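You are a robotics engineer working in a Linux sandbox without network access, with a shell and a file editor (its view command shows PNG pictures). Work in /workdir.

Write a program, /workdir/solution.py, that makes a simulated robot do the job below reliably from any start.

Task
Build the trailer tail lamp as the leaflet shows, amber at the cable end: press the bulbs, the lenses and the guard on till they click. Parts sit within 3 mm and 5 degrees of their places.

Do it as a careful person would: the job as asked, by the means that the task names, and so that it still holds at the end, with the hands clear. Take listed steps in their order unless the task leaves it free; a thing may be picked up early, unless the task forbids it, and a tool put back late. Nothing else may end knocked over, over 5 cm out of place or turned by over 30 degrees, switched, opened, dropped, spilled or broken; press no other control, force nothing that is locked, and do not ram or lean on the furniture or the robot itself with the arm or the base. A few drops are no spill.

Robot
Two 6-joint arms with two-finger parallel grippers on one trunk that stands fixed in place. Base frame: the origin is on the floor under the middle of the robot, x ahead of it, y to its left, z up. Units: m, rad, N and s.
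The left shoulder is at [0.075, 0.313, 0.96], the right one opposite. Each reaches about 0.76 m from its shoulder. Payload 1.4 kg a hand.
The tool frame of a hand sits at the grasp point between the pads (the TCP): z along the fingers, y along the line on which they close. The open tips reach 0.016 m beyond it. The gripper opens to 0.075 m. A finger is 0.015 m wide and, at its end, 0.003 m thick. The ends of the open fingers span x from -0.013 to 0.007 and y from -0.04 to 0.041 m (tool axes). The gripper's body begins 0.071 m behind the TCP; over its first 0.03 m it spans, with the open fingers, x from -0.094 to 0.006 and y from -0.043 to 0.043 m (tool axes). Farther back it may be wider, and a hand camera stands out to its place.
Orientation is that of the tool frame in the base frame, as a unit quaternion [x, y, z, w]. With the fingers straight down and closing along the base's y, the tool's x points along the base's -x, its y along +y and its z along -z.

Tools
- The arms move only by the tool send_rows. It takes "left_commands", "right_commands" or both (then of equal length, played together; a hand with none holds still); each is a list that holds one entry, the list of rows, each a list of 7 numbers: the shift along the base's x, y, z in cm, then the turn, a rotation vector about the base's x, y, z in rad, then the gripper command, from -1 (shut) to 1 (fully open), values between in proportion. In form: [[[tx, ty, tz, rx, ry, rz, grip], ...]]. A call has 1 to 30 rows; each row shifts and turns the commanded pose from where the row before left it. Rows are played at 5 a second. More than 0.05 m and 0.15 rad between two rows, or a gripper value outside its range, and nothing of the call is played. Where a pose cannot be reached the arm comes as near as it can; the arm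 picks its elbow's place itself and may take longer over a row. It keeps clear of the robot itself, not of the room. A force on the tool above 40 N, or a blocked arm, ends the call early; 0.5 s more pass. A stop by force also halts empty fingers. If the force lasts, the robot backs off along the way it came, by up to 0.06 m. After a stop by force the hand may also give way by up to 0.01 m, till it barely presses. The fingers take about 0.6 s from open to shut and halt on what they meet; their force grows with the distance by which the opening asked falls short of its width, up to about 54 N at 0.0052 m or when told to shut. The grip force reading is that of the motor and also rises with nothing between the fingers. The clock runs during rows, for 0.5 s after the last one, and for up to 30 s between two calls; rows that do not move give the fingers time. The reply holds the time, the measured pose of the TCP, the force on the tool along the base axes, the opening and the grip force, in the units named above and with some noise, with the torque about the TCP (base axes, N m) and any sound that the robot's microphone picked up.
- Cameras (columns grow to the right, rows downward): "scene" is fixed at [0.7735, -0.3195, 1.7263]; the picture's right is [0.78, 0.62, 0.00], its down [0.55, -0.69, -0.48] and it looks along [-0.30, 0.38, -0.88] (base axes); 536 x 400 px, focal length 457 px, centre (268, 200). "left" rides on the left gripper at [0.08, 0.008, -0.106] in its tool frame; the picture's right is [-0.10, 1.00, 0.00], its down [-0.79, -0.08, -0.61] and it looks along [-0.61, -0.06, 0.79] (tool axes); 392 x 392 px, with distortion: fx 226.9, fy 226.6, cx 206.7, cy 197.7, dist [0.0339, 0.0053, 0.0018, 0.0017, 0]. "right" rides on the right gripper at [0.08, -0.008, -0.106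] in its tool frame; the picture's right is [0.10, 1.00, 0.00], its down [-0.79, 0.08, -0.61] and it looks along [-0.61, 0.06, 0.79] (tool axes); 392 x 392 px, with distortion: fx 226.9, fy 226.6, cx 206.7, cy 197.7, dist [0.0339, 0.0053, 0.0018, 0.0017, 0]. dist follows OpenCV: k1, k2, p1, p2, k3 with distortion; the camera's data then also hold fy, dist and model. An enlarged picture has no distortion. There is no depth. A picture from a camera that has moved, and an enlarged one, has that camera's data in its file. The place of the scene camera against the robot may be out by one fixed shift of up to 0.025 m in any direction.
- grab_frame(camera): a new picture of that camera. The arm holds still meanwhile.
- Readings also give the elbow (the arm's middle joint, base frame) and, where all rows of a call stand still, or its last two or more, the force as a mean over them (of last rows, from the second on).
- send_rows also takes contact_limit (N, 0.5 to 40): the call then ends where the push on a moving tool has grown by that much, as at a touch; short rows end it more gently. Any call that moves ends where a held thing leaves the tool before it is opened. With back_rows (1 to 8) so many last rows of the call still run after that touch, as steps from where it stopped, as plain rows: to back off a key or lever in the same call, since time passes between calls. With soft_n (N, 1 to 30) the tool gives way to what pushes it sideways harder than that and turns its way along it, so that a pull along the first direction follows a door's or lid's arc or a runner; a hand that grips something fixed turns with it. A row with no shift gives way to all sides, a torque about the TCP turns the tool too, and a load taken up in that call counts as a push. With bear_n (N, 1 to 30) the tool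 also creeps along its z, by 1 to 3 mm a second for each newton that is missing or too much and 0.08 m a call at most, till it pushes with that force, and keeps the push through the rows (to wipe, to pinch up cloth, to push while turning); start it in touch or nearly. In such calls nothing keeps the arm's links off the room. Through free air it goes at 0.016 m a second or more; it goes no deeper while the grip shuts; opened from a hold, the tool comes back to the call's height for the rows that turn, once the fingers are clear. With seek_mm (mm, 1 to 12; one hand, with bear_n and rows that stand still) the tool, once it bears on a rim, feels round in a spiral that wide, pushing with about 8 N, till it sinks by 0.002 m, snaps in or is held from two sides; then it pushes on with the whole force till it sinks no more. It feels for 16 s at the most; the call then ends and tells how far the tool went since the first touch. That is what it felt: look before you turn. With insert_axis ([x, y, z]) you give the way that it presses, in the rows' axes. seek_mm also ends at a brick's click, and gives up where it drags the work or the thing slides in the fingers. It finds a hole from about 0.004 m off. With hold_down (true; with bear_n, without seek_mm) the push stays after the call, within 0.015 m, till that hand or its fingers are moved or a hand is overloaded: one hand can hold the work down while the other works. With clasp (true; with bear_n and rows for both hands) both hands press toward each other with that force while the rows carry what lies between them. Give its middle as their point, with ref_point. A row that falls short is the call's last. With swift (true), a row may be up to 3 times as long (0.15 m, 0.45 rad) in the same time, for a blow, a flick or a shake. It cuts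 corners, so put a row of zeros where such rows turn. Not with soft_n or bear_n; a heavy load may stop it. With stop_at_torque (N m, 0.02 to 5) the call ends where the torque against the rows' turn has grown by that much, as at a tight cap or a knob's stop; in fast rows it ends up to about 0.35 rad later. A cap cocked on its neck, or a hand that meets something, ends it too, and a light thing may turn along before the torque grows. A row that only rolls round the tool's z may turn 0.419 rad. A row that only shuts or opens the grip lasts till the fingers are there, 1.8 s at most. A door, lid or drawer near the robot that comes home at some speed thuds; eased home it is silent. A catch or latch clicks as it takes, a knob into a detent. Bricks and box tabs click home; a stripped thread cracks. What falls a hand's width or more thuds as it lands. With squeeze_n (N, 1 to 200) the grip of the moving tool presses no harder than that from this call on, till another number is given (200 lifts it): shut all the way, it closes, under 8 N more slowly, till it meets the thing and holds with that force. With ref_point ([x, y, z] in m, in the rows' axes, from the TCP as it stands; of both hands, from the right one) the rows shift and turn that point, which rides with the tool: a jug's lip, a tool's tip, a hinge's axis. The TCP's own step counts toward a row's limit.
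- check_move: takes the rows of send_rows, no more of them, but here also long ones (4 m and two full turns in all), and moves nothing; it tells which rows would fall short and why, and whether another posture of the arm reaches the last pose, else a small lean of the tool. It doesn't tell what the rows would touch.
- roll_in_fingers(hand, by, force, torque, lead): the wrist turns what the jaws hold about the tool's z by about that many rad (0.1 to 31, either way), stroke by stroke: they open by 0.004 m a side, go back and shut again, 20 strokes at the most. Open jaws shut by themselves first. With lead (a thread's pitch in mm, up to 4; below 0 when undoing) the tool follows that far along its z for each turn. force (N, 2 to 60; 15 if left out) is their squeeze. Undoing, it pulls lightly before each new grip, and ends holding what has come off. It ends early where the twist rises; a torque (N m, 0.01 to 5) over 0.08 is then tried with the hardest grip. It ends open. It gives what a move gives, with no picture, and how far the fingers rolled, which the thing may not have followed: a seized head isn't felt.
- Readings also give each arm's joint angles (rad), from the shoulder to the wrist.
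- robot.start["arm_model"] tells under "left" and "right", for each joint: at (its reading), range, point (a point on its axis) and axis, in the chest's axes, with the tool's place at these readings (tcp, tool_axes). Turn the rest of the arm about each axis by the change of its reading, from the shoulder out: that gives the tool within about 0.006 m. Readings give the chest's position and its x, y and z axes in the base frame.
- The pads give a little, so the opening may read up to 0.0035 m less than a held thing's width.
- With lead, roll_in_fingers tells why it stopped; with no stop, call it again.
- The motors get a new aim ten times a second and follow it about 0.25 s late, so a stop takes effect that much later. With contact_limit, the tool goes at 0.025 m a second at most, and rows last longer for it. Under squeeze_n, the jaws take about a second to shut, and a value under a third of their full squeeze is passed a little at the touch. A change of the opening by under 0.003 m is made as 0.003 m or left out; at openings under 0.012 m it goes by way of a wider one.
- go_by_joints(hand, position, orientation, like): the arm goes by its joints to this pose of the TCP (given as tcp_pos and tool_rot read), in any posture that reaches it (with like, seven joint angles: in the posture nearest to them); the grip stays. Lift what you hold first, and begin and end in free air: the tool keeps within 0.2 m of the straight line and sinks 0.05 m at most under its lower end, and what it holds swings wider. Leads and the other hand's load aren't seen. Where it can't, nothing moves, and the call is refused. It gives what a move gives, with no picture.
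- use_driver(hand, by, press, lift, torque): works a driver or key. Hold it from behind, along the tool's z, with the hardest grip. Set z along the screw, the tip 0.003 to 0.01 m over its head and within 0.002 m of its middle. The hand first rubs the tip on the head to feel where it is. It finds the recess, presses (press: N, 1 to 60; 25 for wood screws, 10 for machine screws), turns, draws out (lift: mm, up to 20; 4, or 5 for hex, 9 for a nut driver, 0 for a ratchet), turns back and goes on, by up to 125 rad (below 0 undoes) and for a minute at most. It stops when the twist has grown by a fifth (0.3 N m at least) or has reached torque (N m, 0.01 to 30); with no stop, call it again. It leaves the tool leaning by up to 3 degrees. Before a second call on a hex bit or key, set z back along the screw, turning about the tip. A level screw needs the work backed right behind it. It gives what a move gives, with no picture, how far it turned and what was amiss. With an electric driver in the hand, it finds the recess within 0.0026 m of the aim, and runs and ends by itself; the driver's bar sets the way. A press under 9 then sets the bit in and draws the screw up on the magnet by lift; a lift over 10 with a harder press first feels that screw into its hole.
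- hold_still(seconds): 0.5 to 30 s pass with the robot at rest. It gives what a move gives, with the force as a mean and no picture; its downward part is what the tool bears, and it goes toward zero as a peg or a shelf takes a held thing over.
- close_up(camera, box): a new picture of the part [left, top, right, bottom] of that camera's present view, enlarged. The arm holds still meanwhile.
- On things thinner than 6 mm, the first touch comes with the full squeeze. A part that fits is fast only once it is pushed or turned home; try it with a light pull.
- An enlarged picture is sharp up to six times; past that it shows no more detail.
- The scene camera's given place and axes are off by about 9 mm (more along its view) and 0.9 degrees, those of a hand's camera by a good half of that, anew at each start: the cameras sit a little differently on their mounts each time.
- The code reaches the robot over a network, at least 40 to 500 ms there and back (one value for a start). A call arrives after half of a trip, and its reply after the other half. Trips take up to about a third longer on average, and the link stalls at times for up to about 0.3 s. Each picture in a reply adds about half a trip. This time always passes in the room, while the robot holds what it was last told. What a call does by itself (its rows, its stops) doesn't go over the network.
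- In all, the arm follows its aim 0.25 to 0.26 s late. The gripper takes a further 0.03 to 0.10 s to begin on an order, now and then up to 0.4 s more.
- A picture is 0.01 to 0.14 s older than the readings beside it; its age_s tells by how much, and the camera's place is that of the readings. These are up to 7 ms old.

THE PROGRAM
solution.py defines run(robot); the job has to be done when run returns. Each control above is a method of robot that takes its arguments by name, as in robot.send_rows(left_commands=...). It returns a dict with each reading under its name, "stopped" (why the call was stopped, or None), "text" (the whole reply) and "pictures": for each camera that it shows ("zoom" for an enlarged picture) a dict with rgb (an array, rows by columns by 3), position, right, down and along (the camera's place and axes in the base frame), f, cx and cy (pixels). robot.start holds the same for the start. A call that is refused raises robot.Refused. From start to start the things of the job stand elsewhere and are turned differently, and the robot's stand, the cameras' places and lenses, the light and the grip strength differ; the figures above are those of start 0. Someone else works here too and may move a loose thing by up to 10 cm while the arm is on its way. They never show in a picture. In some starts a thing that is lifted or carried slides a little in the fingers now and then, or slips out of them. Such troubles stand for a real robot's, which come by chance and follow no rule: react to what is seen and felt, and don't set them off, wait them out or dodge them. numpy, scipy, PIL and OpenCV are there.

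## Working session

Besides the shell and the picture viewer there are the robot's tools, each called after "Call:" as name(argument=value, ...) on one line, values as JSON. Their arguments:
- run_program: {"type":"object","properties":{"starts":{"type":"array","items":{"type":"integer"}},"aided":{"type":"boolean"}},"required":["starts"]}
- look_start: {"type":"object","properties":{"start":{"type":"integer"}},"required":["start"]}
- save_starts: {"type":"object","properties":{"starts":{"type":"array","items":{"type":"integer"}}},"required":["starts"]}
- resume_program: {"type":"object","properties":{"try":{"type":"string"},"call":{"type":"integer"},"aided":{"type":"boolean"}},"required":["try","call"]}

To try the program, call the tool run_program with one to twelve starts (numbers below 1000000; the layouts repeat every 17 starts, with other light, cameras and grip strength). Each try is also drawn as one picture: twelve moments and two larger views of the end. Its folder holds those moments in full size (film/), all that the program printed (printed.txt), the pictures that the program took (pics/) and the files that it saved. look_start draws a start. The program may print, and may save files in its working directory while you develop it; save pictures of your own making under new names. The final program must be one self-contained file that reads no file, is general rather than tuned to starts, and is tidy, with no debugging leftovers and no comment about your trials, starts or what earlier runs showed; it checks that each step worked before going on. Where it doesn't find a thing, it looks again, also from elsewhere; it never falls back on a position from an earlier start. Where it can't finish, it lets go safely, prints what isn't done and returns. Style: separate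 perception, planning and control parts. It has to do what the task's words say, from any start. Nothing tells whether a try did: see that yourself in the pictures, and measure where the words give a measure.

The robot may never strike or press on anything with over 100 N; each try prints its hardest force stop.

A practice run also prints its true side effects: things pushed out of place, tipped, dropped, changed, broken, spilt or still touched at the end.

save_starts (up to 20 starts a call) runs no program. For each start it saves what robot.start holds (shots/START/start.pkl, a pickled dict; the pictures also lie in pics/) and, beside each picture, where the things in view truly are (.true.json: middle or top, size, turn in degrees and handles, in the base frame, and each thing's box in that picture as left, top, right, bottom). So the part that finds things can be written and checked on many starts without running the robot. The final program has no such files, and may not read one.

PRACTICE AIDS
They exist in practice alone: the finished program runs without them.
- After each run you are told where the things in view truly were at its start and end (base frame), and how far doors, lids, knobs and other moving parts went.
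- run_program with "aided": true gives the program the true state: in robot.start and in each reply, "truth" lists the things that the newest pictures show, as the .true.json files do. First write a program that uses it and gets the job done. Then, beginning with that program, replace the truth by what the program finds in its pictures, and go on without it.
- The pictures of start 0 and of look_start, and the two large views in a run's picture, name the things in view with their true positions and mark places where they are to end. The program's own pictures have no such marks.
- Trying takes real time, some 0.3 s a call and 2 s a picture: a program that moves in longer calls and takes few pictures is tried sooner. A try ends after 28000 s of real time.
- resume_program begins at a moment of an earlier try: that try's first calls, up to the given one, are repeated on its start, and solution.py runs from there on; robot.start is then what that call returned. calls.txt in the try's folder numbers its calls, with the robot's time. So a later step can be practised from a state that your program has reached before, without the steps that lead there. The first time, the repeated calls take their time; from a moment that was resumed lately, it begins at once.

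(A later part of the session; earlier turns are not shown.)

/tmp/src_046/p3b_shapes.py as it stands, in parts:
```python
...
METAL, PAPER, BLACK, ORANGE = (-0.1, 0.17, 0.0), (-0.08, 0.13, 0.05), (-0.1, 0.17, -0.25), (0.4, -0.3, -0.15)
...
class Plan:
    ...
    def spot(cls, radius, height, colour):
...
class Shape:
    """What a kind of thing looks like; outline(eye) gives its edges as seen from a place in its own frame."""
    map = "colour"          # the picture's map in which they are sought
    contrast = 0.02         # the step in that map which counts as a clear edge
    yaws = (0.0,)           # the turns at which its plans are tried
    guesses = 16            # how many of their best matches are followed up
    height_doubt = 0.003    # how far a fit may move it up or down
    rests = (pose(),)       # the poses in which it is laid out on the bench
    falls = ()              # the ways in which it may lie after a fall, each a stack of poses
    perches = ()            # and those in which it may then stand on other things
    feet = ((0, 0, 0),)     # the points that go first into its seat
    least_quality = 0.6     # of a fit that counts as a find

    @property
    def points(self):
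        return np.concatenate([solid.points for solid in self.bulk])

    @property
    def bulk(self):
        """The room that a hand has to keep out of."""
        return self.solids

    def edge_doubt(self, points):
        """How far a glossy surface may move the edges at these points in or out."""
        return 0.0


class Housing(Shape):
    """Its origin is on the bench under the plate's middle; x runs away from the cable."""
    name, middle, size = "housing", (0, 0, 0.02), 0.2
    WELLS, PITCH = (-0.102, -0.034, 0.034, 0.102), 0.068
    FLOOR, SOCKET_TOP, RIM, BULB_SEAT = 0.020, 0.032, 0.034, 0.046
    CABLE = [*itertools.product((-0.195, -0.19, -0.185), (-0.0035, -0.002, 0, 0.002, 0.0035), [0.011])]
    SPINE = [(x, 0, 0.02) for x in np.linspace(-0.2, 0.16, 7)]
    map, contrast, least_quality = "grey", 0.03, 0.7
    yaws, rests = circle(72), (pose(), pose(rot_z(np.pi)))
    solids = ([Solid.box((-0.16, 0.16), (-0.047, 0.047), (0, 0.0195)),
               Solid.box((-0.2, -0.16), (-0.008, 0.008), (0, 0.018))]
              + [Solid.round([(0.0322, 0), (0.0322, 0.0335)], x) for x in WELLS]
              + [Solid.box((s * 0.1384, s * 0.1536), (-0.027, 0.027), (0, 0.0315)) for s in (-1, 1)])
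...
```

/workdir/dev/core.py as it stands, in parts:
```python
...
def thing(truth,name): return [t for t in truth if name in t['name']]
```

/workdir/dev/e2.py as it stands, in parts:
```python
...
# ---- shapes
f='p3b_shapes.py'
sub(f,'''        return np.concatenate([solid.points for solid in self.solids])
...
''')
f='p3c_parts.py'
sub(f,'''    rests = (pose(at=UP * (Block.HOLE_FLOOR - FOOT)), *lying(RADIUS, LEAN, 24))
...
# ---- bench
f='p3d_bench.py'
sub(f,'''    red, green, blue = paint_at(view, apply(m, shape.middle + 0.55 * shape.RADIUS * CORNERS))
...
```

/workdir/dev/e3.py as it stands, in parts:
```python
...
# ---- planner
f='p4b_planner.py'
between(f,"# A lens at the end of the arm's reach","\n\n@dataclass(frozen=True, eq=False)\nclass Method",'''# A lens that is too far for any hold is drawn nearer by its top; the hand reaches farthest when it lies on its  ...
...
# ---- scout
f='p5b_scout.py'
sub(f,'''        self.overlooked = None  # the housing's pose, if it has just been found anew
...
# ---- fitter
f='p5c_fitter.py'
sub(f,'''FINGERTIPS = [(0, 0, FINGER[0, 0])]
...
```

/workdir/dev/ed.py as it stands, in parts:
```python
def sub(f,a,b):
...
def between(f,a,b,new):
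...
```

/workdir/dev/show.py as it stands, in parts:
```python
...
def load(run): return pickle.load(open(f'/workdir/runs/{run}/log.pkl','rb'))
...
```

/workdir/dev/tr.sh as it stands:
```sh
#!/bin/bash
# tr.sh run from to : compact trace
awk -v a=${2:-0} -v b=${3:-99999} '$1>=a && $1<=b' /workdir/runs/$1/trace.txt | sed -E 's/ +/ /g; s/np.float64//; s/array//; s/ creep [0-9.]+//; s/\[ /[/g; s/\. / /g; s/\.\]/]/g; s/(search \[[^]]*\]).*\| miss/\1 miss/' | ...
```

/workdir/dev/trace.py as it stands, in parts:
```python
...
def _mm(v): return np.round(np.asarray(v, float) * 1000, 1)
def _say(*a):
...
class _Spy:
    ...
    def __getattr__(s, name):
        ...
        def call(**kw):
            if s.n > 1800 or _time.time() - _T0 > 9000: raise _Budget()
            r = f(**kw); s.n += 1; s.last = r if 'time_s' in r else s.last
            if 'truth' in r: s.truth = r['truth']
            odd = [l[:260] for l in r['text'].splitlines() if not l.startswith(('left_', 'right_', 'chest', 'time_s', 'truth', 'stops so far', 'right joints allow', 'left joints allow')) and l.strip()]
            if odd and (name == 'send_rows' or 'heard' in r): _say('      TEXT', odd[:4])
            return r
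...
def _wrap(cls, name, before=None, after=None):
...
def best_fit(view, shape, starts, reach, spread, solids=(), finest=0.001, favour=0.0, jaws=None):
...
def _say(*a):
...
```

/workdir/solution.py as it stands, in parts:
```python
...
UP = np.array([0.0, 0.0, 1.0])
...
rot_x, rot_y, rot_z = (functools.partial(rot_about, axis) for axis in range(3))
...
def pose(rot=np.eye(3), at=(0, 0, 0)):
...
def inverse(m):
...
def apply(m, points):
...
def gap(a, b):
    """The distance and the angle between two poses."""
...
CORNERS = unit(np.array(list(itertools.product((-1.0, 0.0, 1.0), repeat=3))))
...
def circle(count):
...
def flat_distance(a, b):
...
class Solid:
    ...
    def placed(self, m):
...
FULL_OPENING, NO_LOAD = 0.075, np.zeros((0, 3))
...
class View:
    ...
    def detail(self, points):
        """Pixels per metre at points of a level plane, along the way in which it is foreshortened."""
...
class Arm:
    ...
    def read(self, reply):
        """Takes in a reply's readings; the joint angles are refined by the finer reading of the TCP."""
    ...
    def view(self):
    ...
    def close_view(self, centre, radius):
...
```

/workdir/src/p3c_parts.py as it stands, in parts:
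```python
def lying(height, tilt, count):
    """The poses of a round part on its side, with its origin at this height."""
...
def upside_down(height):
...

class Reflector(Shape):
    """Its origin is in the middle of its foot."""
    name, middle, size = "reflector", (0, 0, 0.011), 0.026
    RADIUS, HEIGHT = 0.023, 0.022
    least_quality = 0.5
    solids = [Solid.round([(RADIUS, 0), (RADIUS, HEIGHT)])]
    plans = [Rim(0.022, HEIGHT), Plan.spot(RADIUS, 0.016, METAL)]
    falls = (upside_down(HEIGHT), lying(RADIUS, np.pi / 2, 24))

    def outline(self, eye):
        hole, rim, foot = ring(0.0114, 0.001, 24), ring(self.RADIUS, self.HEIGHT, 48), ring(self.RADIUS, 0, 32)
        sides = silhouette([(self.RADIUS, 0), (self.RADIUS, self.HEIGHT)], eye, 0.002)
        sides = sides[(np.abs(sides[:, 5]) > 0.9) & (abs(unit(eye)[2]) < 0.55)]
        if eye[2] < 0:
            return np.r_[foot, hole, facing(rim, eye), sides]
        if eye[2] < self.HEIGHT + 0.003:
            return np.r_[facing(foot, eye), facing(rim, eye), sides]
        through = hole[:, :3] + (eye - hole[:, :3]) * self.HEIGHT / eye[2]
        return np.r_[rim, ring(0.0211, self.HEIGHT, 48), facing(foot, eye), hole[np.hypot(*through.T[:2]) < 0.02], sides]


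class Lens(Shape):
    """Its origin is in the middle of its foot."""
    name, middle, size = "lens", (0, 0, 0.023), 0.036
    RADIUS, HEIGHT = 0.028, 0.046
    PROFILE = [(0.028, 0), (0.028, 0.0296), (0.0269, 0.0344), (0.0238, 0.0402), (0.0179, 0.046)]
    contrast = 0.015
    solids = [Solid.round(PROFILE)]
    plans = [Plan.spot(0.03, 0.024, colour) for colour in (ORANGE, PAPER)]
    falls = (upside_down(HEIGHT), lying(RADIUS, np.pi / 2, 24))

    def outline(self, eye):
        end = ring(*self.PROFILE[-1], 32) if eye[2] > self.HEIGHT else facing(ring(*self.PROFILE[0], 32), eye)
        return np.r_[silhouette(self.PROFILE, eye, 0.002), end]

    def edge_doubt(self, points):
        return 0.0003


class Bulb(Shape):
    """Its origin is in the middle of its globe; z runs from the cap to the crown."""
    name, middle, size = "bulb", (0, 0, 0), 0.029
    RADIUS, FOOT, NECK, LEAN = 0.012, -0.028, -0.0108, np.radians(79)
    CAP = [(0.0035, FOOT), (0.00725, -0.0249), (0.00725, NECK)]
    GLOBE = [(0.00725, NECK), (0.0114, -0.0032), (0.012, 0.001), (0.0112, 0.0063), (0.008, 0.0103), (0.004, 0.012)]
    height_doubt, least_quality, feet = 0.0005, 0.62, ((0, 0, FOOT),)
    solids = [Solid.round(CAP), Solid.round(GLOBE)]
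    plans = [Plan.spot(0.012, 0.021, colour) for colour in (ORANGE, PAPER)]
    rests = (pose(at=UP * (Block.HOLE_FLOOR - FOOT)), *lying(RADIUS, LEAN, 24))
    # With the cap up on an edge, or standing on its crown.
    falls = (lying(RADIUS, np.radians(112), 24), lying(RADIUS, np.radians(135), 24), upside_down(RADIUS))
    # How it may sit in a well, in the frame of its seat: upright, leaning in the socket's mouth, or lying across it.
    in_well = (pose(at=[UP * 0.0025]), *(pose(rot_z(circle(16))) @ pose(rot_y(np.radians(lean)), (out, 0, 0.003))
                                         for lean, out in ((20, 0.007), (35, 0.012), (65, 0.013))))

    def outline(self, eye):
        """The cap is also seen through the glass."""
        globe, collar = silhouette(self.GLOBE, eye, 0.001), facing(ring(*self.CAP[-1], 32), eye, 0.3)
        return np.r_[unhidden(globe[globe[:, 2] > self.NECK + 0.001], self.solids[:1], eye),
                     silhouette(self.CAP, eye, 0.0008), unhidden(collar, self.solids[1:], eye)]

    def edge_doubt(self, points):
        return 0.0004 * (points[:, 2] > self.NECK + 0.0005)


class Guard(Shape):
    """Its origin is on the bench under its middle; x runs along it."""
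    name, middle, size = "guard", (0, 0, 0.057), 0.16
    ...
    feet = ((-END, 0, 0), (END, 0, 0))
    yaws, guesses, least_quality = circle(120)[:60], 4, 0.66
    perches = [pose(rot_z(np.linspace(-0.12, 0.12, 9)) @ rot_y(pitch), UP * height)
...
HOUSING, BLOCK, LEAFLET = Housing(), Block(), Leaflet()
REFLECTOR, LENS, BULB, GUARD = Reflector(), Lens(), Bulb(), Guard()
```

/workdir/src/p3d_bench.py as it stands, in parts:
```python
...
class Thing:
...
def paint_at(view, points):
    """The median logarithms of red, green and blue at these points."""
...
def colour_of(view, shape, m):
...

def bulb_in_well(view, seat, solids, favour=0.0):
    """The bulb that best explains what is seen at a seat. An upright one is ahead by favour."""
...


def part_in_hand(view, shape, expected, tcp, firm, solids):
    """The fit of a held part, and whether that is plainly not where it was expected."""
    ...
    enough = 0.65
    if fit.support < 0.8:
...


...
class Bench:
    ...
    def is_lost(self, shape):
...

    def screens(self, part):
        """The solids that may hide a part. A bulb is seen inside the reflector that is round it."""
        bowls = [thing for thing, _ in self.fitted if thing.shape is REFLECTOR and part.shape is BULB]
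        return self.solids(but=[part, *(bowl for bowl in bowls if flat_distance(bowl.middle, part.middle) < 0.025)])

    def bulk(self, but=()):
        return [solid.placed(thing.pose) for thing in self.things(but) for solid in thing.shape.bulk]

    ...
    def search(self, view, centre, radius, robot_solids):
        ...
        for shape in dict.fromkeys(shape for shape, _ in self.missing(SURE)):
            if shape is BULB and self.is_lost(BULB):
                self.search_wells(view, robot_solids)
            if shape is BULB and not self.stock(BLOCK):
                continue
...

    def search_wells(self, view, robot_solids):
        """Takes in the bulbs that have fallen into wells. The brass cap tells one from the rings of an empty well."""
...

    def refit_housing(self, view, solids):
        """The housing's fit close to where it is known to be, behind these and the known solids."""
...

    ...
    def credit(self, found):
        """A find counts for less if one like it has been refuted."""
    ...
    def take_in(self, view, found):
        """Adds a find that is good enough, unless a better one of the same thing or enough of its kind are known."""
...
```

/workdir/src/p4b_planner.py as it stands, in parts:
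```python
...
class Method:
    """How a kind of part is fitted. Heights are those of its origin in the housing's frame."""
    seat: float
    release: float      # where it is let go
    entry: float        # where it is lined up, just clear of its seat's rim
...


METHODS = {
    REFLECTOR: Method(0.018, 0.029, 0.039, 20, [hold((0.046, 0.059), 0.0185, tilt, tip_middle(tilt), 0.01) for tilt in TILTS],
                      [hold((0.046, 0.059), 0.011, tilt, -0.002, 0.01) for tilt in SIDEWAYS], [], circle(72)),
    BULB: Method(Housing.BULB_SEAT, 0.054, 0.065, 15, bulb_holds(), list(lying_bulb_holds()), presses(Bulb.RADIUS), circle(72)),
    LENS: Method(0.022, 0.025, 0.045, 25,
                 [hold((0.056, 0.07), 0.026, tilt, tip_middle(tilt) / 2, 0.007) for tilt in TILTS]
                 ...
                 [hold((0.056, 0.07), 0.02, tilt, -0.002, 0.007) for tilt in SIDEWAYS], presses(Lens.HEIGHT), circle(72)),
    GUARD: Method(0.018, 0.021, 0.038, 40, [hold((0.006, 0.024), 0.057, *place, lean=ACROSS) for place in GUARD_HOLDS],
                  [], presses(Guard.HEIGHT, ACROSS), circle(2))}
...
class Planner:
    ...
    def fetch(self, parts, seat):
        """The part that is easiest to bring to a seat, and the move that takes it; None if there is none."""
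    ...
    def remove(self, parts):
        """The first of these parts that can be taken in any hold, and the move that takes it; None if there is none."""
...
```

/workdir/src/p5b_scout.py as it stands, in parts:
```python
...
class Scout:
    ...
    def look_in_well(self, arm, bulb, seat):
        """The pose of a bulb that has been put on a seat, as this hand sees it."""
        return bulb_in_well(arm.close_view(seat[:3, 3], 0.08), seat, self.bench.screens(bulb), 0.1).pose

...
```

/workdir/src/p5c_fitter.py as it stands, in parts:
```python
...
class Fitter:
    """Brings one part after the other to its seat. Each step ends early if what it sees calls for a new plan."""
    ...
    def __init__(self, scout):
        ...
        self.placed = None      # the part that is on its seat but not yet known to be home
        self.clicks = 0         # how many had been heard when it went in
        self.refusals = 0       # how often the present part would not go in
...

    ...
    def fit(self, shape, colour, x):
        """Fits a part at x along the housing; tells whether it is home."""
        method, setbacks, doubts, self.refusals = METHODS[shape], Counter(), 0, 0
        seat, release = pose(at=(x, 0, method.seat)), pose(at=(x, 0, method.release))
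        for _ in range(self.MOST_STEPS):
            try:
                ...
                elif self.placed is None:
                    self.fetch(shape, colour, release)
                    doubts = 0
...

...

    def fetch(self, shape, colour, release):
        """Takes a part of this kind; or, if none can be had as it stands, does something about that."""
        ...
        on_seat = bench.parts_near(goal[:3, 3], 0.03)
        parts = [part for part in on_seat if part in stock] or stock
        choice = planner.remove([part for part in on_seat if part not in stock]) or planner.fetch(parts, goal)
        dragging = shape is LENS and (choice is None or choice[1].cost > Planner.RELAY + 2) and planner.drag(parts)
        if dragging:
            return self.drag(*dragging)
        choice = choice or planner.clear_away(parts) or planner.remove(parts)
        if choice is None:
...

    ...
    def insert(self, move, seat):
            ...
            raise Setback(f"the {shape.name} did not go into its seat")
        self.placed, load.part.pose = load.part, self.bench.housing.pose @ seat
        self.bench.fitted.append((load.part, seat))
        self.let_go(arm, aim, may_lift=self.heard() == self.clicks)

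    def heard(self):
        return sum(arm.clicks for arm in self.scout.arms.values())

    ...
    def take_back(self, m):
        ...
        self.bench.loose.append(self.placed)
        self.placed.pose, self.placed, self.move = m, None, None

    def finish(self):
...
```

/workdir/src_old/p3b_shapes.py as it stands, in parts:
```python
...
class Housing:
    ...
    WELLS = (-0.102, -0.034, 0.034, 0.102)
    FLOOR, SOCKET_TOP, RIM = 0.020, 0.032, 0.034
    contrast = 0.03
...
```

```bash
cp -r /workdir/src /tmp/src_050; cd /workdir/dev && export OMP_NUM_THREADS=1 && cat > e.py <<'EOF'
from ed import *
sub('p3b_shapes.py', '''    feet = ((0, 0, 0),)     # the points that go first into its seat
''', '''    seat = 0.0              # the height of its origin in the housing's frame, once it is home
    in_well = ()            # the ways in which it may come to lie in a well, in the frame of its seat; upright first
    feet = ((0, 0, 0),)     # the points that go first into its seat
''')
sub('p3b_shapes.py', 'FLOOR, SOCKET_TOP, RIM, BULB_SEAT = 0.020, 0.032, 0.034, 0.046', 'FLOOR, SOCKET_TOP, RIM = 0.020, 0.032, 0.034')
sub('p3c_parts.py', '''class Reflector(Shape):''', '''def leaning(degrees, out, up, count):
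    """The poses of a round part that leans any way, with its origin so far out that way and so far up."""
    return pose(rot_z(circle(count))) @ pose(rot_y(np.radians(degrees)), (out, 0, up))


class Reflector(Shape):''')
sub('p3c_parts.py', '''    least_quality = 0.5
''', '''    seat, least_quality = 0.018, 0.5
''')
sub('p3c_parts.py', '''Plan.spot(RADIUS, 0.016, METAL)]
    falls = (upside_down(HEIGHT), lying(RADIUS, np.pi / 2, 24))
''', '''Plan.spot(RADIUS, 0.016, METAL)]
    falls = (upside_down(HEIGHT), lying(RADIUS, np.pi / 2, 24))
    in_well = (leaning(0, 0, 0, 1),)
''')
sub('p3c_parts.py', '''    contrast = 0.015
''', '''    seat, contrast = 0.022, 0.015
''')
sub('p3c_parts.py', '''(ORANGE, PAPER)]
    falls = (upside_down(HEIGHT), lying(RADIUS, np.pi / 2, 24))
''', '''(ORANGE, PAPER)]
    falls = (upside_down(HEIGHT), lying(RADIUS, np.pi / 2, 24))
    in_well = (leaning(0, 0, 0.003, 1), leaning(12, -0.002, 0.008, 12))
''')
sub('p3c_parts.py', 'height_doubt, least_quality, feet = 0.0005,', 'seat, height_doubt, least_quality, feet = 0.046, 0.0005,')
between('p3c_parts.py', '    # How it may sit in a well', '\n    def outline', '''    in_well = (leaning(0, 0, 0.0025, 1), *(leaning(*way, 0.003, 16) for way in ((20, 0.007), (35, 0.012), (65, 0.013))))
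''')
sub('p3c_parts.py', 'yaws, guesses, least_quality = circle(120)[:60],', 'seat, yaws, guesses, least_quality = 0.018, circle(120)[:60],')
sub('p4b_planner.py', '    seat: float\n', '')
for a,b in (('Method(0.018, 0.029','Method(0.029'),('Method(Housing.BULB_SEAT, ','Method('),('Method(0.022, ','Method('),('Method(0.018, 0.021','Method(0.021')): sub('p4b_planner.py',a,b)
between('p3d_bench.py', 'def bulb_in_well', 'def part_in_hand', '''def part_in_well(view, shape, seat, solids, favour=0.0):
    """The part of this shape that best explains what is seen at a seat. An upright one is ahead by favour."""
    fits = [best_fit(view, shape, seat @ way, 0.002, [0.001] * 3 + [0.03] * 3, solids) for way in shape.in_well]
    fit = max(fits, key=lambda each: each.quality + favour * (each is fits[0]))
    return Thing(shape, fit.pose, colour_of(view, shape, fit.pose), fit.quality, view.detail(seat[:3, 3]))


def stands_out(view, part, seat, solids):
    """Whether a part that seems to be in a well shows more than rings, which a well has without it too."""
    if part.shape is BULB:
        red, _, blue = paint_at(view, apply(part.pose, 0.003 * CORNERS + (BULB.NECK - 0.004) * UP))
        return red - blue > 0.5     # its brass cap
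    if part.shape is LENS and part.colour == "clear":   # it hides the reflector
        return part_in_well(view, REFLECTOR, seat @ pose(at=UP * (REFLECTOR.seat - LENS.seat)), solids).quality < 0.5
    return part.shape is LENS or part.quality > 0.65


''')
between('p3d_bench.py', '    def search_wells', '    def refit_housing', '''    def search_wells(self, view, shape, robot_solids):
        """Takes in the parts of this shape that have fallen into wells."""
        housing = self.refit_housing(view, robot_solids)
        for x in HOUSING.WELLS[sum(part.shape is shape for part, _ in self.fitted):] if housing.support > 0.6 else ():
            seat = housing.pose @ pose(at=(x, 0, shape.seat))
            solids = robot_solids + self.screens(Thing(shape, seat))
            found = part_in_well(view, shape, seat, solids)
            odds = 0.92 if stands_out(view, found, seat, solids) else 0.8 * (shape is BULB)
            found.quality *= odds * self.credit(found)
            self.take_in(view, found)

''')
sub('p3d_bench.py', '''            if shape is BULB and self.is_lost(BULB):
                self.search_wells(view, robot_solids)
''', '''            if shape.in_well and self.is_lost(shape):
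                self.search_wells(view, shape, robot_solids)
''')
between('p3d_bench.py', '    def screens', '    def bulk', '''    def screens(self, part):
        """The solids that may hide a part. In a well, those that it is nested with do not."""
        nest = [thing for thing, _ in self.fitted if part.shape.in_well and flat_distance(thing.middle, part.middle) < 0.025]
        return self.solids(but=[part, *nest])

''')
sub('p5b_scout.py', 'bulb_in_well(arm.close_view(seat[:3, 3], 0.08), seat,', 'part_in_well(arm.close_view(seat[:3, 3], 0.08), BULB, seat,')
sub('p5c_fitter.py', '''        method, setbacks, doubts, self.refusals = METHODS[shape], Counter(), 0, 0
        seat, release = pose(at=(x, 0, method.seat)), pose(at=(x, 0, method.release))
''', '''        method, setbacks, doubts = METHODS[shape], Counter(), 0
        self.refusals, self.clicks = 0, self.heard()
        seat, release = pose(at=(x, 0, shape.seat)), pose(at=(x, 0, method.release))
''')
sub('p5c_fitter.py', 'self.fetch(shape, colour, release)', 'self.fetch(shape, colour, seat, release)')
sub('p5c_fitter.py', 'def fetch(self, shape, colour, release)', 'def fetch(self, shape, colour, seat, release)')
sub('p5c_fitter.py', '''        parts = [part for part in on_seat if part in stock] or stock
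''', '''        parts = [part for part in on_seat if part in stock] or stock
        for part in parts:      # it may have fallen into place
            if shape.in_well and part is not self.taken_back and part.pose[2, 2] > 0.995 and gap(part.pose, goal)[0] < 0.02:
                bench.loose.remove(part)
                return self.count_in(part, seat)
''')
sub('p5c_fitter.py', '''        self.placed, load.part.pose = load.part, self.bench.housing.pose @ seat
        self.bench.fitted.append((load.part, seat))
''', '''        self.count_in(load.part, seat)
''')
sub('p5c_fitter.py', '''    def heard(self):''', '''    def count_in(self, part, seat):
        self.placed, part.pose = part, self.bench.housing.pose @ seat
        self.bench.fitted.append((part, seat))

    def heard(self):''')
sub('p5c_fitter.py', '''        self.placed.pose, self.placed, self.move = m, None, None
''', '''        self.placed.pose, self.taken_back = m, self.placed
        self.placed = self.move = None
''')
sub('p5c_fitter.py', '''        self.clicks = 0         # how''', '''        self.taken_back = None  # the last one that would not go home
        self.clicks = 0         # how''')
sub('p5c_fitter.py', "# how many had been heard when it went in", "# how many had been heard before the present part went in")
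EOF
python3 e.py; cat > x_slip.py <<'EOF'
# fault injection: let go of parts at random while they are carried
_RNG = None; _INJ = dict(left=None, done=False, t0=0)
_P_SLIP = dict(reflector=0.75, bulb=0.6, lens=0.75, guard=1.0)
def _truth(name):
    return [(t['name'], t['centre'], 'tilt', t.get('tilt')) for t in (_S['robot'].truth or []) if name in t['name'] or 'housing' in t['name']]
def _armed(r, s, arm, part, *a):
    global _RNG
    _RNG = _RNG or np.random.default_rng(int(abs(_S['robot'].start['left_tcp_pos'][0]) * 1e4) + int(_S['robot'].start['pictures']['scene']['rgb'].sum() % 1000) + _S['robot'].n)
    if not _INJ['done']:
        _INJ['done'] = True
        if _RNG.random() < _P_SLIP[part.shape.name]: _INJ['left'] = int(_RNG.integers(3, 50))
_wrap(Fitter, 'grasp', after=_armed)
_wrap(Arm, 'lower', lambda *a: _INJ.update(left=None))
def _send_rows(s, **kw):
    f = _Spy.__getattr__(s, 'send_rows'); key = next(k for k in kw if k.endswith('_commands')); rows = kw[key][0]; arm = _S['scout'].arms[key[:-9]]
    if s.n - _INJ['t0'] > 260 and _INJ['t0']: raise _Skip()
    if _INJ['left'] is None or not arm.load: return f(**kw)
    if _INJ['left'] >= len(rows):
        _INJ['left'] -= len(rows); return f(**kw)
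    k, _INJ['left'] = _INJ['left'], None
    g = min(1.0, 2 * (arm.width + 0.012) / FULL_OPENING - 1) if arm.load.part.shape is not GUARD else -0.6
    r = f(**{key: [rows[:k] + [row[:6] + [g] for row in rows[k:k + 1]]]}); arm.read(r)
    r = f(**{key: [[[0, 0, 0, 0, 0, 0, g]] * 4 + [[0, 0, 1, 0, 0, 0, g]] * 2 + [[0, 0, 0, 0, 0, 0, -1.0]] * 6]}); arm.read(r)
    s.grab_frame(camera='scene'); t = _truth(arm.load.part.shape.name); s.grab_frame(camera=arm.side); t += [x for x in _truth(arm.load.part.shape.name) if x not in t]
    _say('INJECT', arm.load.part.shape.name, _mm((arm.tcp @ inverse(arm.load.tcp))[:3, 3]), 'housing', _mm(_S['scout'].bench.housing.pose[:2, 3]), 'w', arm.width); _say('TRUTH', t)
    return dict(r, stopped='the held thing left the tool')
_Spy.send_rows = _send_rows
class _Skip(Exception): pass
_fit = Fitter.fit
def _fit2(s, shape, colour, x):
    _INJ.update(done=False, left=None, t0=_S['robot'].n)
    try: ok = _fit(s, shape, colour, x)
    except _Skip: ok = False
    _INJ['t0'] = 0
    if not ok:
        _say('!!! FAILED', shape.name, colour); print('FAILED', shape.name, colour)
        if s.carrier: return False
        s.count_in(Thing(shape, np.eye(4), colour), pose(at=(x, 0, shape.seat))); s.placed = None; s.bench.lost = []
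    return True
Fitter.fit = _fit2
EOF
sed -i 's/s.n > 1800/s.n > 2600/' trace.py; cd ..; ./build.sh; cat dev/x_slip.py >> solution.py; python3 -c "import solution"
```

```text
2579 solution.py
```

Call:
run_program(starts=[112,114,116,117], aided=true)

```text
start 112: the program ran to its end; ended at 1826 s after 815 calls; force stops 0; side effects: none; picture: runs/055_start112/film.png
truly, at the start (base frame, m): tail lamp housing middle [0.392, -0.243, 0.757], turned -89.0 degrees; reflector middle [0.588, -0.296, 0.751], turned -100.0 degrees; reflector middle [0.275, -0.115, 0.751], turned 42.0 degrees; reflector middle [0.44, -0.011, 0.751], turned -6.0 degrees; reflector middle [0.564, 0.035, 0.751], turned 139.0 degrees; amber bulb middle [0.305, -0.302, 0.75], turned -30.0 degrees; amber lens middle [0.379, -0.607, 0.763], turned -67.0 degrees; clear bulb middle [0.308, -0.19, 0.75], turned 135.0 degrees; red lens middle [0.386, -0.712, 0.763], turned 126.0 degrees; clear bulb middle [0.325, -0.462, 0.75], turned 135.0 degrees; red lens middle [0.476, -0.528, 0.763], turned -82.0 degrees; clear bulb middle [0.265, -0.252, 0.765], turned -90.0 degrees; white lens middle [0.652, -0.476, 0.763], turned -110.0 degrees; stone guard middle [0.501, -0.286, 0.771], turned -87.0 degrees
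truly, at the end (base frame, m): tail lamp housing middle [0.393, -0.243, 0.757], turned -89.0 degrees; reflector middle [0.394, -0.297, 0.769], turned 174.0 degrees; reflector middle [0.391, -0.161, 0.769], turned -127.0 degrees; reflector middle [0.392, -0.229, 0.769], turned -52.0 degrees; reflector middle [0.395, -0.366, 0.769], turned 18.0 degrees; amber bulb middle [0.391, -0.161, 0.778], turned 169.0 degrees; amber lens middle [0.391, -0.161, 0.785], turned 156.0 degrees; clear bulb middle [0.394, -0.297, 0.778], turned -66.0 degrees; red lens middle [0.394, -0.297, 0.785], turned -142.0 degrees; clear bulb middle [0.393, -0.229, 0.778], turned 105.0 degrees; red lens middle [0.393, -0.229, 0.785], turned -50.0 degrees; white lens middle [0.395, -0.365, 0.785], turned -2.0 degrees; stone guard middle [0.393, -0.263, 0.789], turned -89.0 degrees
Setback: the guard has been moved
Setback: the right arm was stopped: the held thing left the tool
Setback: the bulb did not go into its seat
Setback: the right arm was stopped: the held thing left the tool
Setback: the fingers missed the bulb
Setback: the bulb is not where it was
Setback: the right arm was stopped: the held thing left the tool
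Setback: the right arm was stopped: the held thing left the tool
The lamp is built.

start 114: the program ran to its end; ended at 1417 s after 522 calls; force stops 0; side effects: none; picture: runs/055_start114/film.png
truly, at the start (base frame, m): tail lamp housing middle [0.389, 0.088, 0.757], turned -49.0 degrees; reflector middle [0.276, 0.498, 0.751], turned -124.0 degrees; reflector middle [0.411, 0.342, 0.751], turned -2.0 degrees; reflector middle [0.614, 0.158, 0.751], turned -133.0 degrees; reflector middle [0.343, 0.397, 0.751], turned -5.0 degrees; amber bulb middle [0.334, -0.03, 0.765], turned -45.0 degrees; amber lens middle [0.648, -0.291, 0.763], turned 78.0 degrees; clear bulb middle [0.186, 0.147, 0.75], turned -108.0 degrees; red lens middle [0.774, -0.198, 0.763], turned -46.0 degrees; clear bulb middle [0.432, -0.119, 0.75], turned -73.0 degrees; red lens middle [0.513, -0.156, 0.763], turned -11.0 degrees; clear bulb middle [0.258, 0.091, 0.75], turned 33.0 degrees; white lens middle [0.571, -0.07, 0.763], turned 42.0 degrees; stone guard middle [0.489, 0.143, 0.771], turned -42.0 degrees
truly, at the end (base frame, m): tail lamp housing middle [0.389, 0.088, 0.757], turned -49.0 degrees; reflector middle [0.425, 0.048, 0.769], turned 136.0 degrees; reflector middle [0.379, 0.098, 0.769], turned 8.0 degrees; reflector middle [0.47, -0.004, 0.769], turned -128.0 degrees; reflector middle [0.335, 0.15, 0.769], turned -166.0 degrees; amber bulb middle [0.335, 0.149, 0.778], turned -8.0 degrees; amber lens middle [0.648, -0.291, 0.763], turned 78.0 degrees; clear bulb middle [0.186, 0.147, 0.75], turned -108.0 degrees; red lens middle [0.774, -0.198, 0.763], turned -46.0 degrees; clear bulb middle [0.388, 0.097, 0.783], turned 42.0 degrees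; red lens middle [0.513, -0.156, 0.763], turned -11.0 degrees; clear bulb middle [0.359, 0.301, 0.751], turned -132.0 degrees; white lens middle [0.571, -0.07, 0.763], turned 42.0 degrees; stone guard middle [0.518, 0.174, 0.762], turned -41.0 degrees; end cover middle [-0.262, 0.735, 0.755], turned -45.0 degrees; carb cleaner can middle [0.219, 0.87, 0.838], turned -36.0 degrees
Setback: the reflector is not where it was
Setback: the left arm was stopped: the held thing left the tool
Setback: the left arm was stopped: the held thing left the tool
Setback: the left arm was stopped: out of reach
Setback: the bulb is not where it was
Setback: the bulb is not where it was
Setback: something is in the way of the left hand
Setback: something is in the way of the left hand
Setback: something is in the way of the left hand
Setback: something is in the way of the left hand
FAILED bulb clear
Not done: clear bulb, clear bulb, clear bulb, amber lens, red lens, red lens, clear lens, guard

start 116: the program ran to its end; ended at 4063 s after 1605 calls; force stops 0; side effects: tl lens1 on the floor; picture: runs/055_start116/film.png
truly, at the start (base frame, m): tail lamp housing middle [0.458, 0.097, 0.757], turned -49.0 degrees; reflector middle [0.442, 0.446, 0.751], turned 116.0 degrees; reflector middle [0.31, 0.288, 0.751], turned 82.0 degrees; reflector middle [0.401, 0.355, 0.751], turned -97.0 degrees; reflector middle [0.234, 0.338, 0.751], turned -56.0 degrees; amber bulb middle [0.357, -0.072, 0.75], turned 122.0 degrees; amber lens middle [0.608, -0.167, 0.763], turned -44.0 degrees; clear bulb middle [0.215, 0.127, 0.75], turned -168.0 degrees; red lens middle [0.738, -0.175, 0.763], turned 172.0 degrees; clear bulb middle [0.445, -0.07, 0.765],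 turned -45.0 degrees; red lens middle [0.634, -0.082, 0.763], turned 50.0 degrees; clear bulb middle [0.285, -0.012, 0.751], turned -113.0 degrees; white lens middle [0.721, 0.03, 0.763], turned -33.0 degrees; stone guard middle [0.556, 0.181, 0.771], turned -44.0 degrees
truly, at the end (base frame, m): tail lamp housing middle [0.458, 0.098, 0.757], turned -49.0 degrees; reflector middle [0.537, 0.005, 0.769], turned 70.0 degrees; reflector middle [0.493, 0.057, 0.769], turned 37.0 degrees; amber lens middle [0.404, 0.16, 0.785], turned -2.0 degrees; clear bulb middle [0.537, 0.005, 0.778], turned 138.0 degrees; red lens middle [0.449, 0.108, 0.785], turned 100.0 degrees; clear bulb middle [0.493, 0.057, 0.778], turned -38.0 degrees; white lens middle [0.527, -0.003, 0.808], turned -76.0 degrees; stone guard middle [0.556, 0.182, 0.771], turned -49.0 degrees; end cover middle [-0.191, 0.735, 0.755], turned -45.0 degrees; solenoid plunger middle [-0.166, 0.887, 0.77], turned -45.0 degrees; field yoke middle [-0.258, 0.824, 0.774], turned -45.0 degrees
Setback: the left arm was stopped: the held thing left the tool
Setback: the left arm was stopped: the held thing left the tool
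Setback: the left arm was stopped: the held thing left the tool
Setback: the reflector is not where it was
Setback: the left arm was stopped: the held thing left the tool
Setback: the right arm was stopped: the held thing left the tool
Setback: the left arm was stopped: the held thing left the tool
Setback: the left arm was stopped: the held thing left the tool
Setback: the bulb is not where it was
Setback: the right arm was stopped: the held thing left the tool
Setback: the right arm was stopped: stopped in row 4 (right hand): the held thing left the tool; the commanded pose is now the measured one
Setback: no lens for this place can be taken
Setback: no lens for this place can be taken
FAILED lens red
Setback: the right arm was stopped: the held thing left the tool
Setback: no lens for this place can be taken
Setback: the lens is not where it was
Setback: the lens is not where it was
FAILED lens clear
Setback: the guard did not go into its seat
Setback: the guard did not go into its seat
Setback: the guard did not go into its seat
Setback: the guard did not go into its seat
Setback: the guard did not go into its seat
Setback: the guard did not go into its seat
FAILED guard 
Not done: guard

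start 117: the program ran to its end; ended at 620 s after 234 calls; force stops 0; side effects: none; picture: runs/055_start117/film.png
truly, at the start (base frame, m): tail lamp housing middle [0.409, 0.071, 0.757], turned 144.0 degrees; reflector middle [0.418, 0.296, 0.751], turned 87.0 degrees; reflector middle [0.211, 0.278, 0.751], turned -11.0 degrees; reflector middle [0.274, 0.47, 0.751], turned -96.0 degrees; reflector middle [0.3, 0.337, 0.751], turned -78.0 degrees; amber bulb middle [0.353, -0.144, 0.75], turned -101.0 degrees; amber lens middle [0.644, -0.146, 0.763], turned 127.0 degrees; clear bulb middle [0.184, 0.066, 0.75], turned 146.0 degrees; red lens middle [0.691, -0.25, 0.763], turned -166.0 degrees; clear bulb middle [0.562, -0.12, 0.75], turned 170.0 degrees; red lens middle [0.529, -0.192, 0.763], turned 150.0 degrees; clear bulb middle [0.256, -0.052, 0.75], turned -113.0 degrees; white lens middle [0.712, -0.096, 0.763], turned -55.0 degrees; stone guard middle [0.537, 0.117, 0.771], turned -48.0 degrees
truly, at the end (base frame, m): tail lamp housing middle [0.409, 0.071, 0.757], turned 144.0 degrees; reflector middle [0.418, 0.296, 0.751], turned 87.0 degrees; reflector middle [0.211, 0.278, 0.751], turned -11.0 degrees; reflector middle [0.48, 0.01, 0.784], turned 125.0 degrees; reflector middle [0.321, 0.288, 0.751], turned -116.0 degrees; amber bulb middle [0.353, -0.144, 0.75], turned -101.0 degrees; amber lens middle [0.644, -0.146, 0.763], turned 127.0 degrees; clear bulb middle [0.184, 0.066, 0.75], turned 146.0 degrees; red lens middle [0.691, -0.25, 0.763], turned -166.0 degrees; clear bulb middle [0.562, -0.12, 0.75], turned 170.0 degrees; red lens middle [0.529, -0.192, 0.763], turned 150.0 degrees; clear bulb middle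 [0.256, -0.052, 0.75], turned -113.0 degrees; white lens middle [0.712, -0.096, 0.763], turned -55.0 degrees; stone guard middle [0.537, 0.117, 0.771], turned -48.0 degrees; end cover middle [-0.226, 0.7, 0.755], turned -45.0 degrees; carb cleaner can middle [0.255, 0.834, 0.838], turned -36.0 degrees
Setback: the left arm was stopped: the held thing left the tool
Setback: something is in the way of the left hand
Setback: something is in the way of the left hand
Setback: something is in the way of the left hand
Setback: something is in the way of the left hand
Setback: something is in the way of the left hand
Setback: something is in the way of the left hand
Setback: something is in the way of the left hand
Setback: something is in the way of the left hand
Setback: something is in the way of the left hand
Setback: something is in the way of the left hand
FAILED reflector 
Not done: reflector, reflector, reflector, reflector, amber bulb, clear bulb, clear bulb, clear bulb, amber lens, red lens, red lens, clear lens, guard
```

```bash
cd /workdir; for r in 117 114; do echo "== $r"; W=330 dev/tr.sh 055_start$r | grep -E "INJECT|TRUTH|!!!|FETCH|=== " | sed -n '1,200p' | awk '/INJECT/{p=1} p' | sed -E "s/\('tail lamp housing', //; s/'tilt', //g; s/'//g" | head -$([ $r = 117 ] && echo 8 || echo 44); done
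```

```text
== 117
 87 INJECT reflector [483.8 41.8 840.3] housing [400.9 96.1] w 0.0
 87 TRUTH [[0.409, 0.071, 0.757], 0), (reflector, [0.418, 0.296, 0.751], 0), (reflector, [0.211, 0.278, 0.751], 0), (reflector, [0.465, 0.01, 0.784], 7), (reflector, [0.3, 0.337, 0.751], 0)]
 87 !!! SETBACK the left arm was stopped: the held thing left the tool
 87 !!! LOST reflector [483.8 41.8 840.3]
 144 FETCH left cost 0.0 tilt 22 az 88 at [307 355 740] w 46
 165 !!! SETBACK something is in the way of the left hand
 165 !!! LOST guard [545.5 131 740 ]
 165 !!! LOST bulb [573.1 -113.9 752 ]
== 114
 187 INJECT reflector [490.8 -21 784 ] housing [427 53.5] w 0.0
 187 TRUTH [[0.389, 0.088, 0.757], 0), (reflector, [0.425, 0.048, 0.769], 0), (reflector, [0.38, 0.098, 0.769], 0), (reflector, [0.47, -0.004, 0.769], 0), (reflector, [0.335, 0.15, 0.769], 0)]
 187 !!! SETBACK the left arm was stopped: the held thing left the tool
 187 !!! LOST reflector [490.8 -21 784 ]
 207 === FIT bulb amber -0.102 t=465
 207 FETCH left cost 0.0 tilt 15 az -98 at [359 -49 773] w 24
 251 === FIT bulb clear -0.034 t=548
 251 FETCH left cost 0.9 tilt 47 az -17 at [448 -136 752] w 24
 268 INJECT bulb [403.4 77 867.2] housing [428.4 54 ] w 0.0
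 268 TRUTH [[0.389, 0.088, 0.757], 0), (amber bulb, [0.335, 0.149, 0.778], 0), (clear bulb, [0.186, 0.147, 0.75], 79), (clear bulb, [0.379, 0.097, 0.783], 79), (clear bulb, [0.258, 0.091, 0.75], 79)]
 268 !!! SETBACK the left arm was stopped: the held thing left the tool
 268 !!! LOST bulb [403.4 77 867.2]
 298 !!! SETBACK the left arm was stopped: out of reach
 298 FETCH left cost 0.7 tilt -3 az -134 at [443 27 788] w 24
 303 !!! LOST bulb [442.8 26.8 788.1]
 303 !!! SETBACK the bulb is not where it was
 345 FETCH right cost 0.9 tilt 8 az 91 at [495 -18 789] w 24
 352 !!! LOST bulb [494.7 -18.3 789.3]
 352 !!! SETBACK the bulb is not where it was
 412 FETCH right cost 1.3 tilt 9 az 52 at [488 -32 789] w 24
 424 FETCH right cost 1.5 tilt 10 az 64 at [487 -37 789] w 24
 431 FETCH left cost 5.0 tilt 2 az 58 at [487 -36 786] w 24
 438 FETCH left cost 6.6 tilt 20 az -93 at [277 75 752] w 38
 460 FETCH left cost 0.4 tilt -23 az -60 at [358 364 752] w 24
 465 FETCH left cost 0.8 tilt -23 az -78 at [360 364 752] w 24
 487 !!! SETBACK something is in the way of the left hand
 487 !!! LOST guard [515 124.5 740 ]
 487 !!! LOST bulb [489.1 -31 786 ]
 496 !!! SETBACK something is in the way of the left hand
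 501 !!! SETBACK something is in the way of the left hand
 507 !!! SETBACK something is in the way of the left hand
 512 !!! FAILED bulb clear
```

```bash
cd /workdir && for r in 116 112; do echo "== $r"; W=430 dev/tr.sh 055_start$r | grep -E "INJECT|TRUTH|!!! [SF]|=== " | grep -v "held thing left the tool$" | sed -E "s/\('tail lamp housing', [^)]*\),?//; s/'tilt', //g; s/'//g; s/\([a-z ]+, \[[^]]*\], 0\),? ?//g" | uniq -f1 | cut -c1-200; done; W=100 dev/tr.sh 055_start117 87 144 | grep search | head -3;  W=100 dev/tr.sh 055_start114 268 300 | grep -E "search|TEXT"; W=100 dev/tr.sh 055_start116 1150 1300 | grep -E "search|INJ" | head -12
```

```text
== 116
 74 === FIT reflector -0.102 t=204
 94 INJECT reflector [427.9 164.4 838 ] housing [494.9 84.5] w 0.0
 94 TRUTH [ ]
 108 === FIT reflector -0.034 t=288
 124 INJECT reflector [473.7 407.5 852.3] housing [495.3 84.9] w 0.0
 124 TRUTH [ (reflector, [0.452, 0.422, 0.763], 90), ]
 184 === FIT reflector 0.034 t=456
 200 INJECT reflector [342.3 336.1 864.3] housing [495.5 84.2] w 0.0
 200 TRUTH [ (reflector, [0.452, 0.422, 0.763], 90), (reflector, [0.311, 0.33, 0.763], 90)]
 284 !!! SETBACK the reflector is not where it was
 316 === FIT reflector 0.102 t=750
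 336 INJECT reflector [556.2 10.5 822.7] housing [494.3 83.5] w 0.0
 336 TRUTH [ ]
 355 === FIT bulb amber -0.102 t=844
 379 INJECT bulb [424.9 162.4 844.6] housing [494.2 85.2] w 0.0
 379 TRUTH [ (amber bulb, [0.397, 0.161, 0.782], 38), (clear bulb, [0.215, 0.127, 0.75], 79), (clear bulb, [0.285, -0.012, 0.751], 77)]
 462 === FIT bulb clear -0.034 t=1196
 484 INJECT bulb [467.4 112.3 812.2] housing [495 84] w 0.0
 484 TRUTH [ (clear bulb, [0.215, 0.127, 0.75], 79), (clear bulb, [0.285, -0.012, 0.751], 77)]
 538 === FIT bulb clear 0.034 t=1453
 553 INJECT bulb [317.9 5.3 877 ] housing [494.7 85 ] w 0.0
 553 TRUTH [ (clear bulb, [0.215, 0.127, 0.75], 79), (clear bulb, [0.294, 0.192, 0.751], 78)]
 576 !!! SETBACK the bulb is not where it was
 652 === FIT bulb clear 0.102 t=1749
 694 === FIT lens amber -0.102 t=1837
 748 === FIT lens red -0.034 t=1974
 772 INJECT lens [468.9 109.7 826.4] housing [494.9 83.9] w 0.0
 772 TRUTH [ ]
 806 === FIT lens red 0.034 t=2120
 830 !!! SETBACK the right arm was stopped: stopped in row 4 (right hand): the held thing left the tool; the commanded pose is now the measured one
 935 !!! SETBACK no lens for this place can be taken
1067 !!! FAILED lens red
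1067 === FIT lens clear 0.102 t=2829
1103 INJECT lens [554 9.6 838.3] housing [495.1 83.7] w 0.0006
1103 TRUTH [ (red lens, [0.494, 0.039, 0.799], 14), (white lens, [0.553, -0.015, 0.809], 73)]
1204 !!! SETBACK no lens for this place can be taken
1246 !!! SETBACK the lens is not where it was
1330 !!! FAILED lens clear
1330 === FIT guard 0.0 t=3494
1416 !!! SETBACK the guard did not go into its seat
1592 !!! FAILED guard 
== 112
 83 === FIT reflector -0.102 t=218
 112 === FIT reflector -0.034 t=283
 142 === FIT reflector 0.034 t=337
 155 !!! SETBACK the guard has been moved
 182 === FIT reflector 0.102 t=413
 205 INJECT reflector [392.7 -376 813.2] housing [393.3 -275.1] w 0.0003
 205 TRUTH [ ]
 228 === FIT bulb amber -0.102 t=514
 290 !!! SETBACK the bulb did not go into its seat
 327 === FIT bulb clear -0.034 t=767
 348 INJECT bulb [388 -242.3 821.2] housing [393.5 -275.4] w 0.0
 348 TRUTH [ (clear bulb, [0.308, -0.19, 0.75], 79), (clear bulb, [0.325, -0.462, 0.75], 79), (clear bulb, [0.384, -0.23, 0.783], 41)]
 407 === FIT bulb clear 0.034 t=948
 420 !!! SETBACK the fingers missed the bulb
 424 !!! SETBACK the bulb is not where it was
 451 INJECT bulb [317.8 -28.4 795.9] housing [392.9 -275.3] w 0.0
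 451 TRUTH [ (clear bulb, [0.33, -0.028, 0.751], 78), (clear bulb, [0.33, -0.205, 0.751], 78)]
 504 === FIT bulb clear 0.102 t=1187
 584 === FIT lens amber -0.102 t=1358
 629 === FIT lens red -0.034 t=1456
 671 === FIT lens red 0.034 t=1541
 687 INJECT lens [392.4 -304.4 838.4] housing [393.8 -275.1] w 0.0
 687 TRUTH [ ]
 709 === FIT lens clear 0.102 t=1625
 753 === FIT guard 0.0 t=1722
 94 search [496 40 760] miss ['reflector'] cpu 3
 99 search [490 122 760] miss ['reflector'] cpu 4
 105 search [346 128 760] miss ['reflector'] cpu 4
 277 search [377 6 760] miss [] cpu 17
 285 search [375 161 760] miss [] cpu 15
 291 search [346 261 760] miss [] cpu 15
 297 search [570 -37 760] miss [] cpu 15
 298 TEXT ['left hand out of reach, approached as far as the arm can: row 1 (row 1: joint 4 at its e
1150 search [499 -275 760] miss ['lensclear'] cpu 3
1156 search [464 -362 760] miss ['lensclear'] cpu 3
1164 search [388 192 760] miss ['lensclear'] cpu 4
1170 search [201 -41 760] miss ['lensclear'] cpu 2
1178 search [769 -345 760] miss ['lensclear'] cpu 3
1183 search [468 -274 760] miss ['lensclear'] cpu 3
1191 search [706 144 760] miss ['lensclear'] cpu 4
1197 search [492 389 760] miss ['lensclear'] cpu 3
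1204 search [568 -517 760] miss ['lensclear'] cpu 3
1209 search [372 31 760] miss ['lensclear'] cpu 2
1215 search [306 -514 760] miss ['lensclear'] cpu 5
1220 search [786 -349 760] miss ['lensclear'] cpu 4
```

```bash
cd /workdir && W=100 dev/tr.sh 055_start116 830 860 | grep -E "search" | head -2; W=100 dev/tr.sh 055_start116 1103 1130 | grep -E "search" | head -2; cd dev; export OMP_NUM_THREADS=1; a=$(W=100 ./tr.sh 055_start116 830 860 | grep search | head -1 | awk '{print $1}'); b=$(W=100 ./tr.sh 055_start116 1103 1130 | grep search | head -1 | awk '{print $1}'); python3 sh.py 055_start117 2 0.85 055_start117:94 055_start114:277 055_start116:$a 055_start116:$b
```

```text
 839 search [537 44 760] miss ['lensred'] cpu 2
 847 search [460 40 760] miss ['lensred'] cpu 4
1109 search [579 -38 760] miss ['lensclear'] cpu 2
1117 search [425 -12 760] miss ['lensclear'] cpu 4
```

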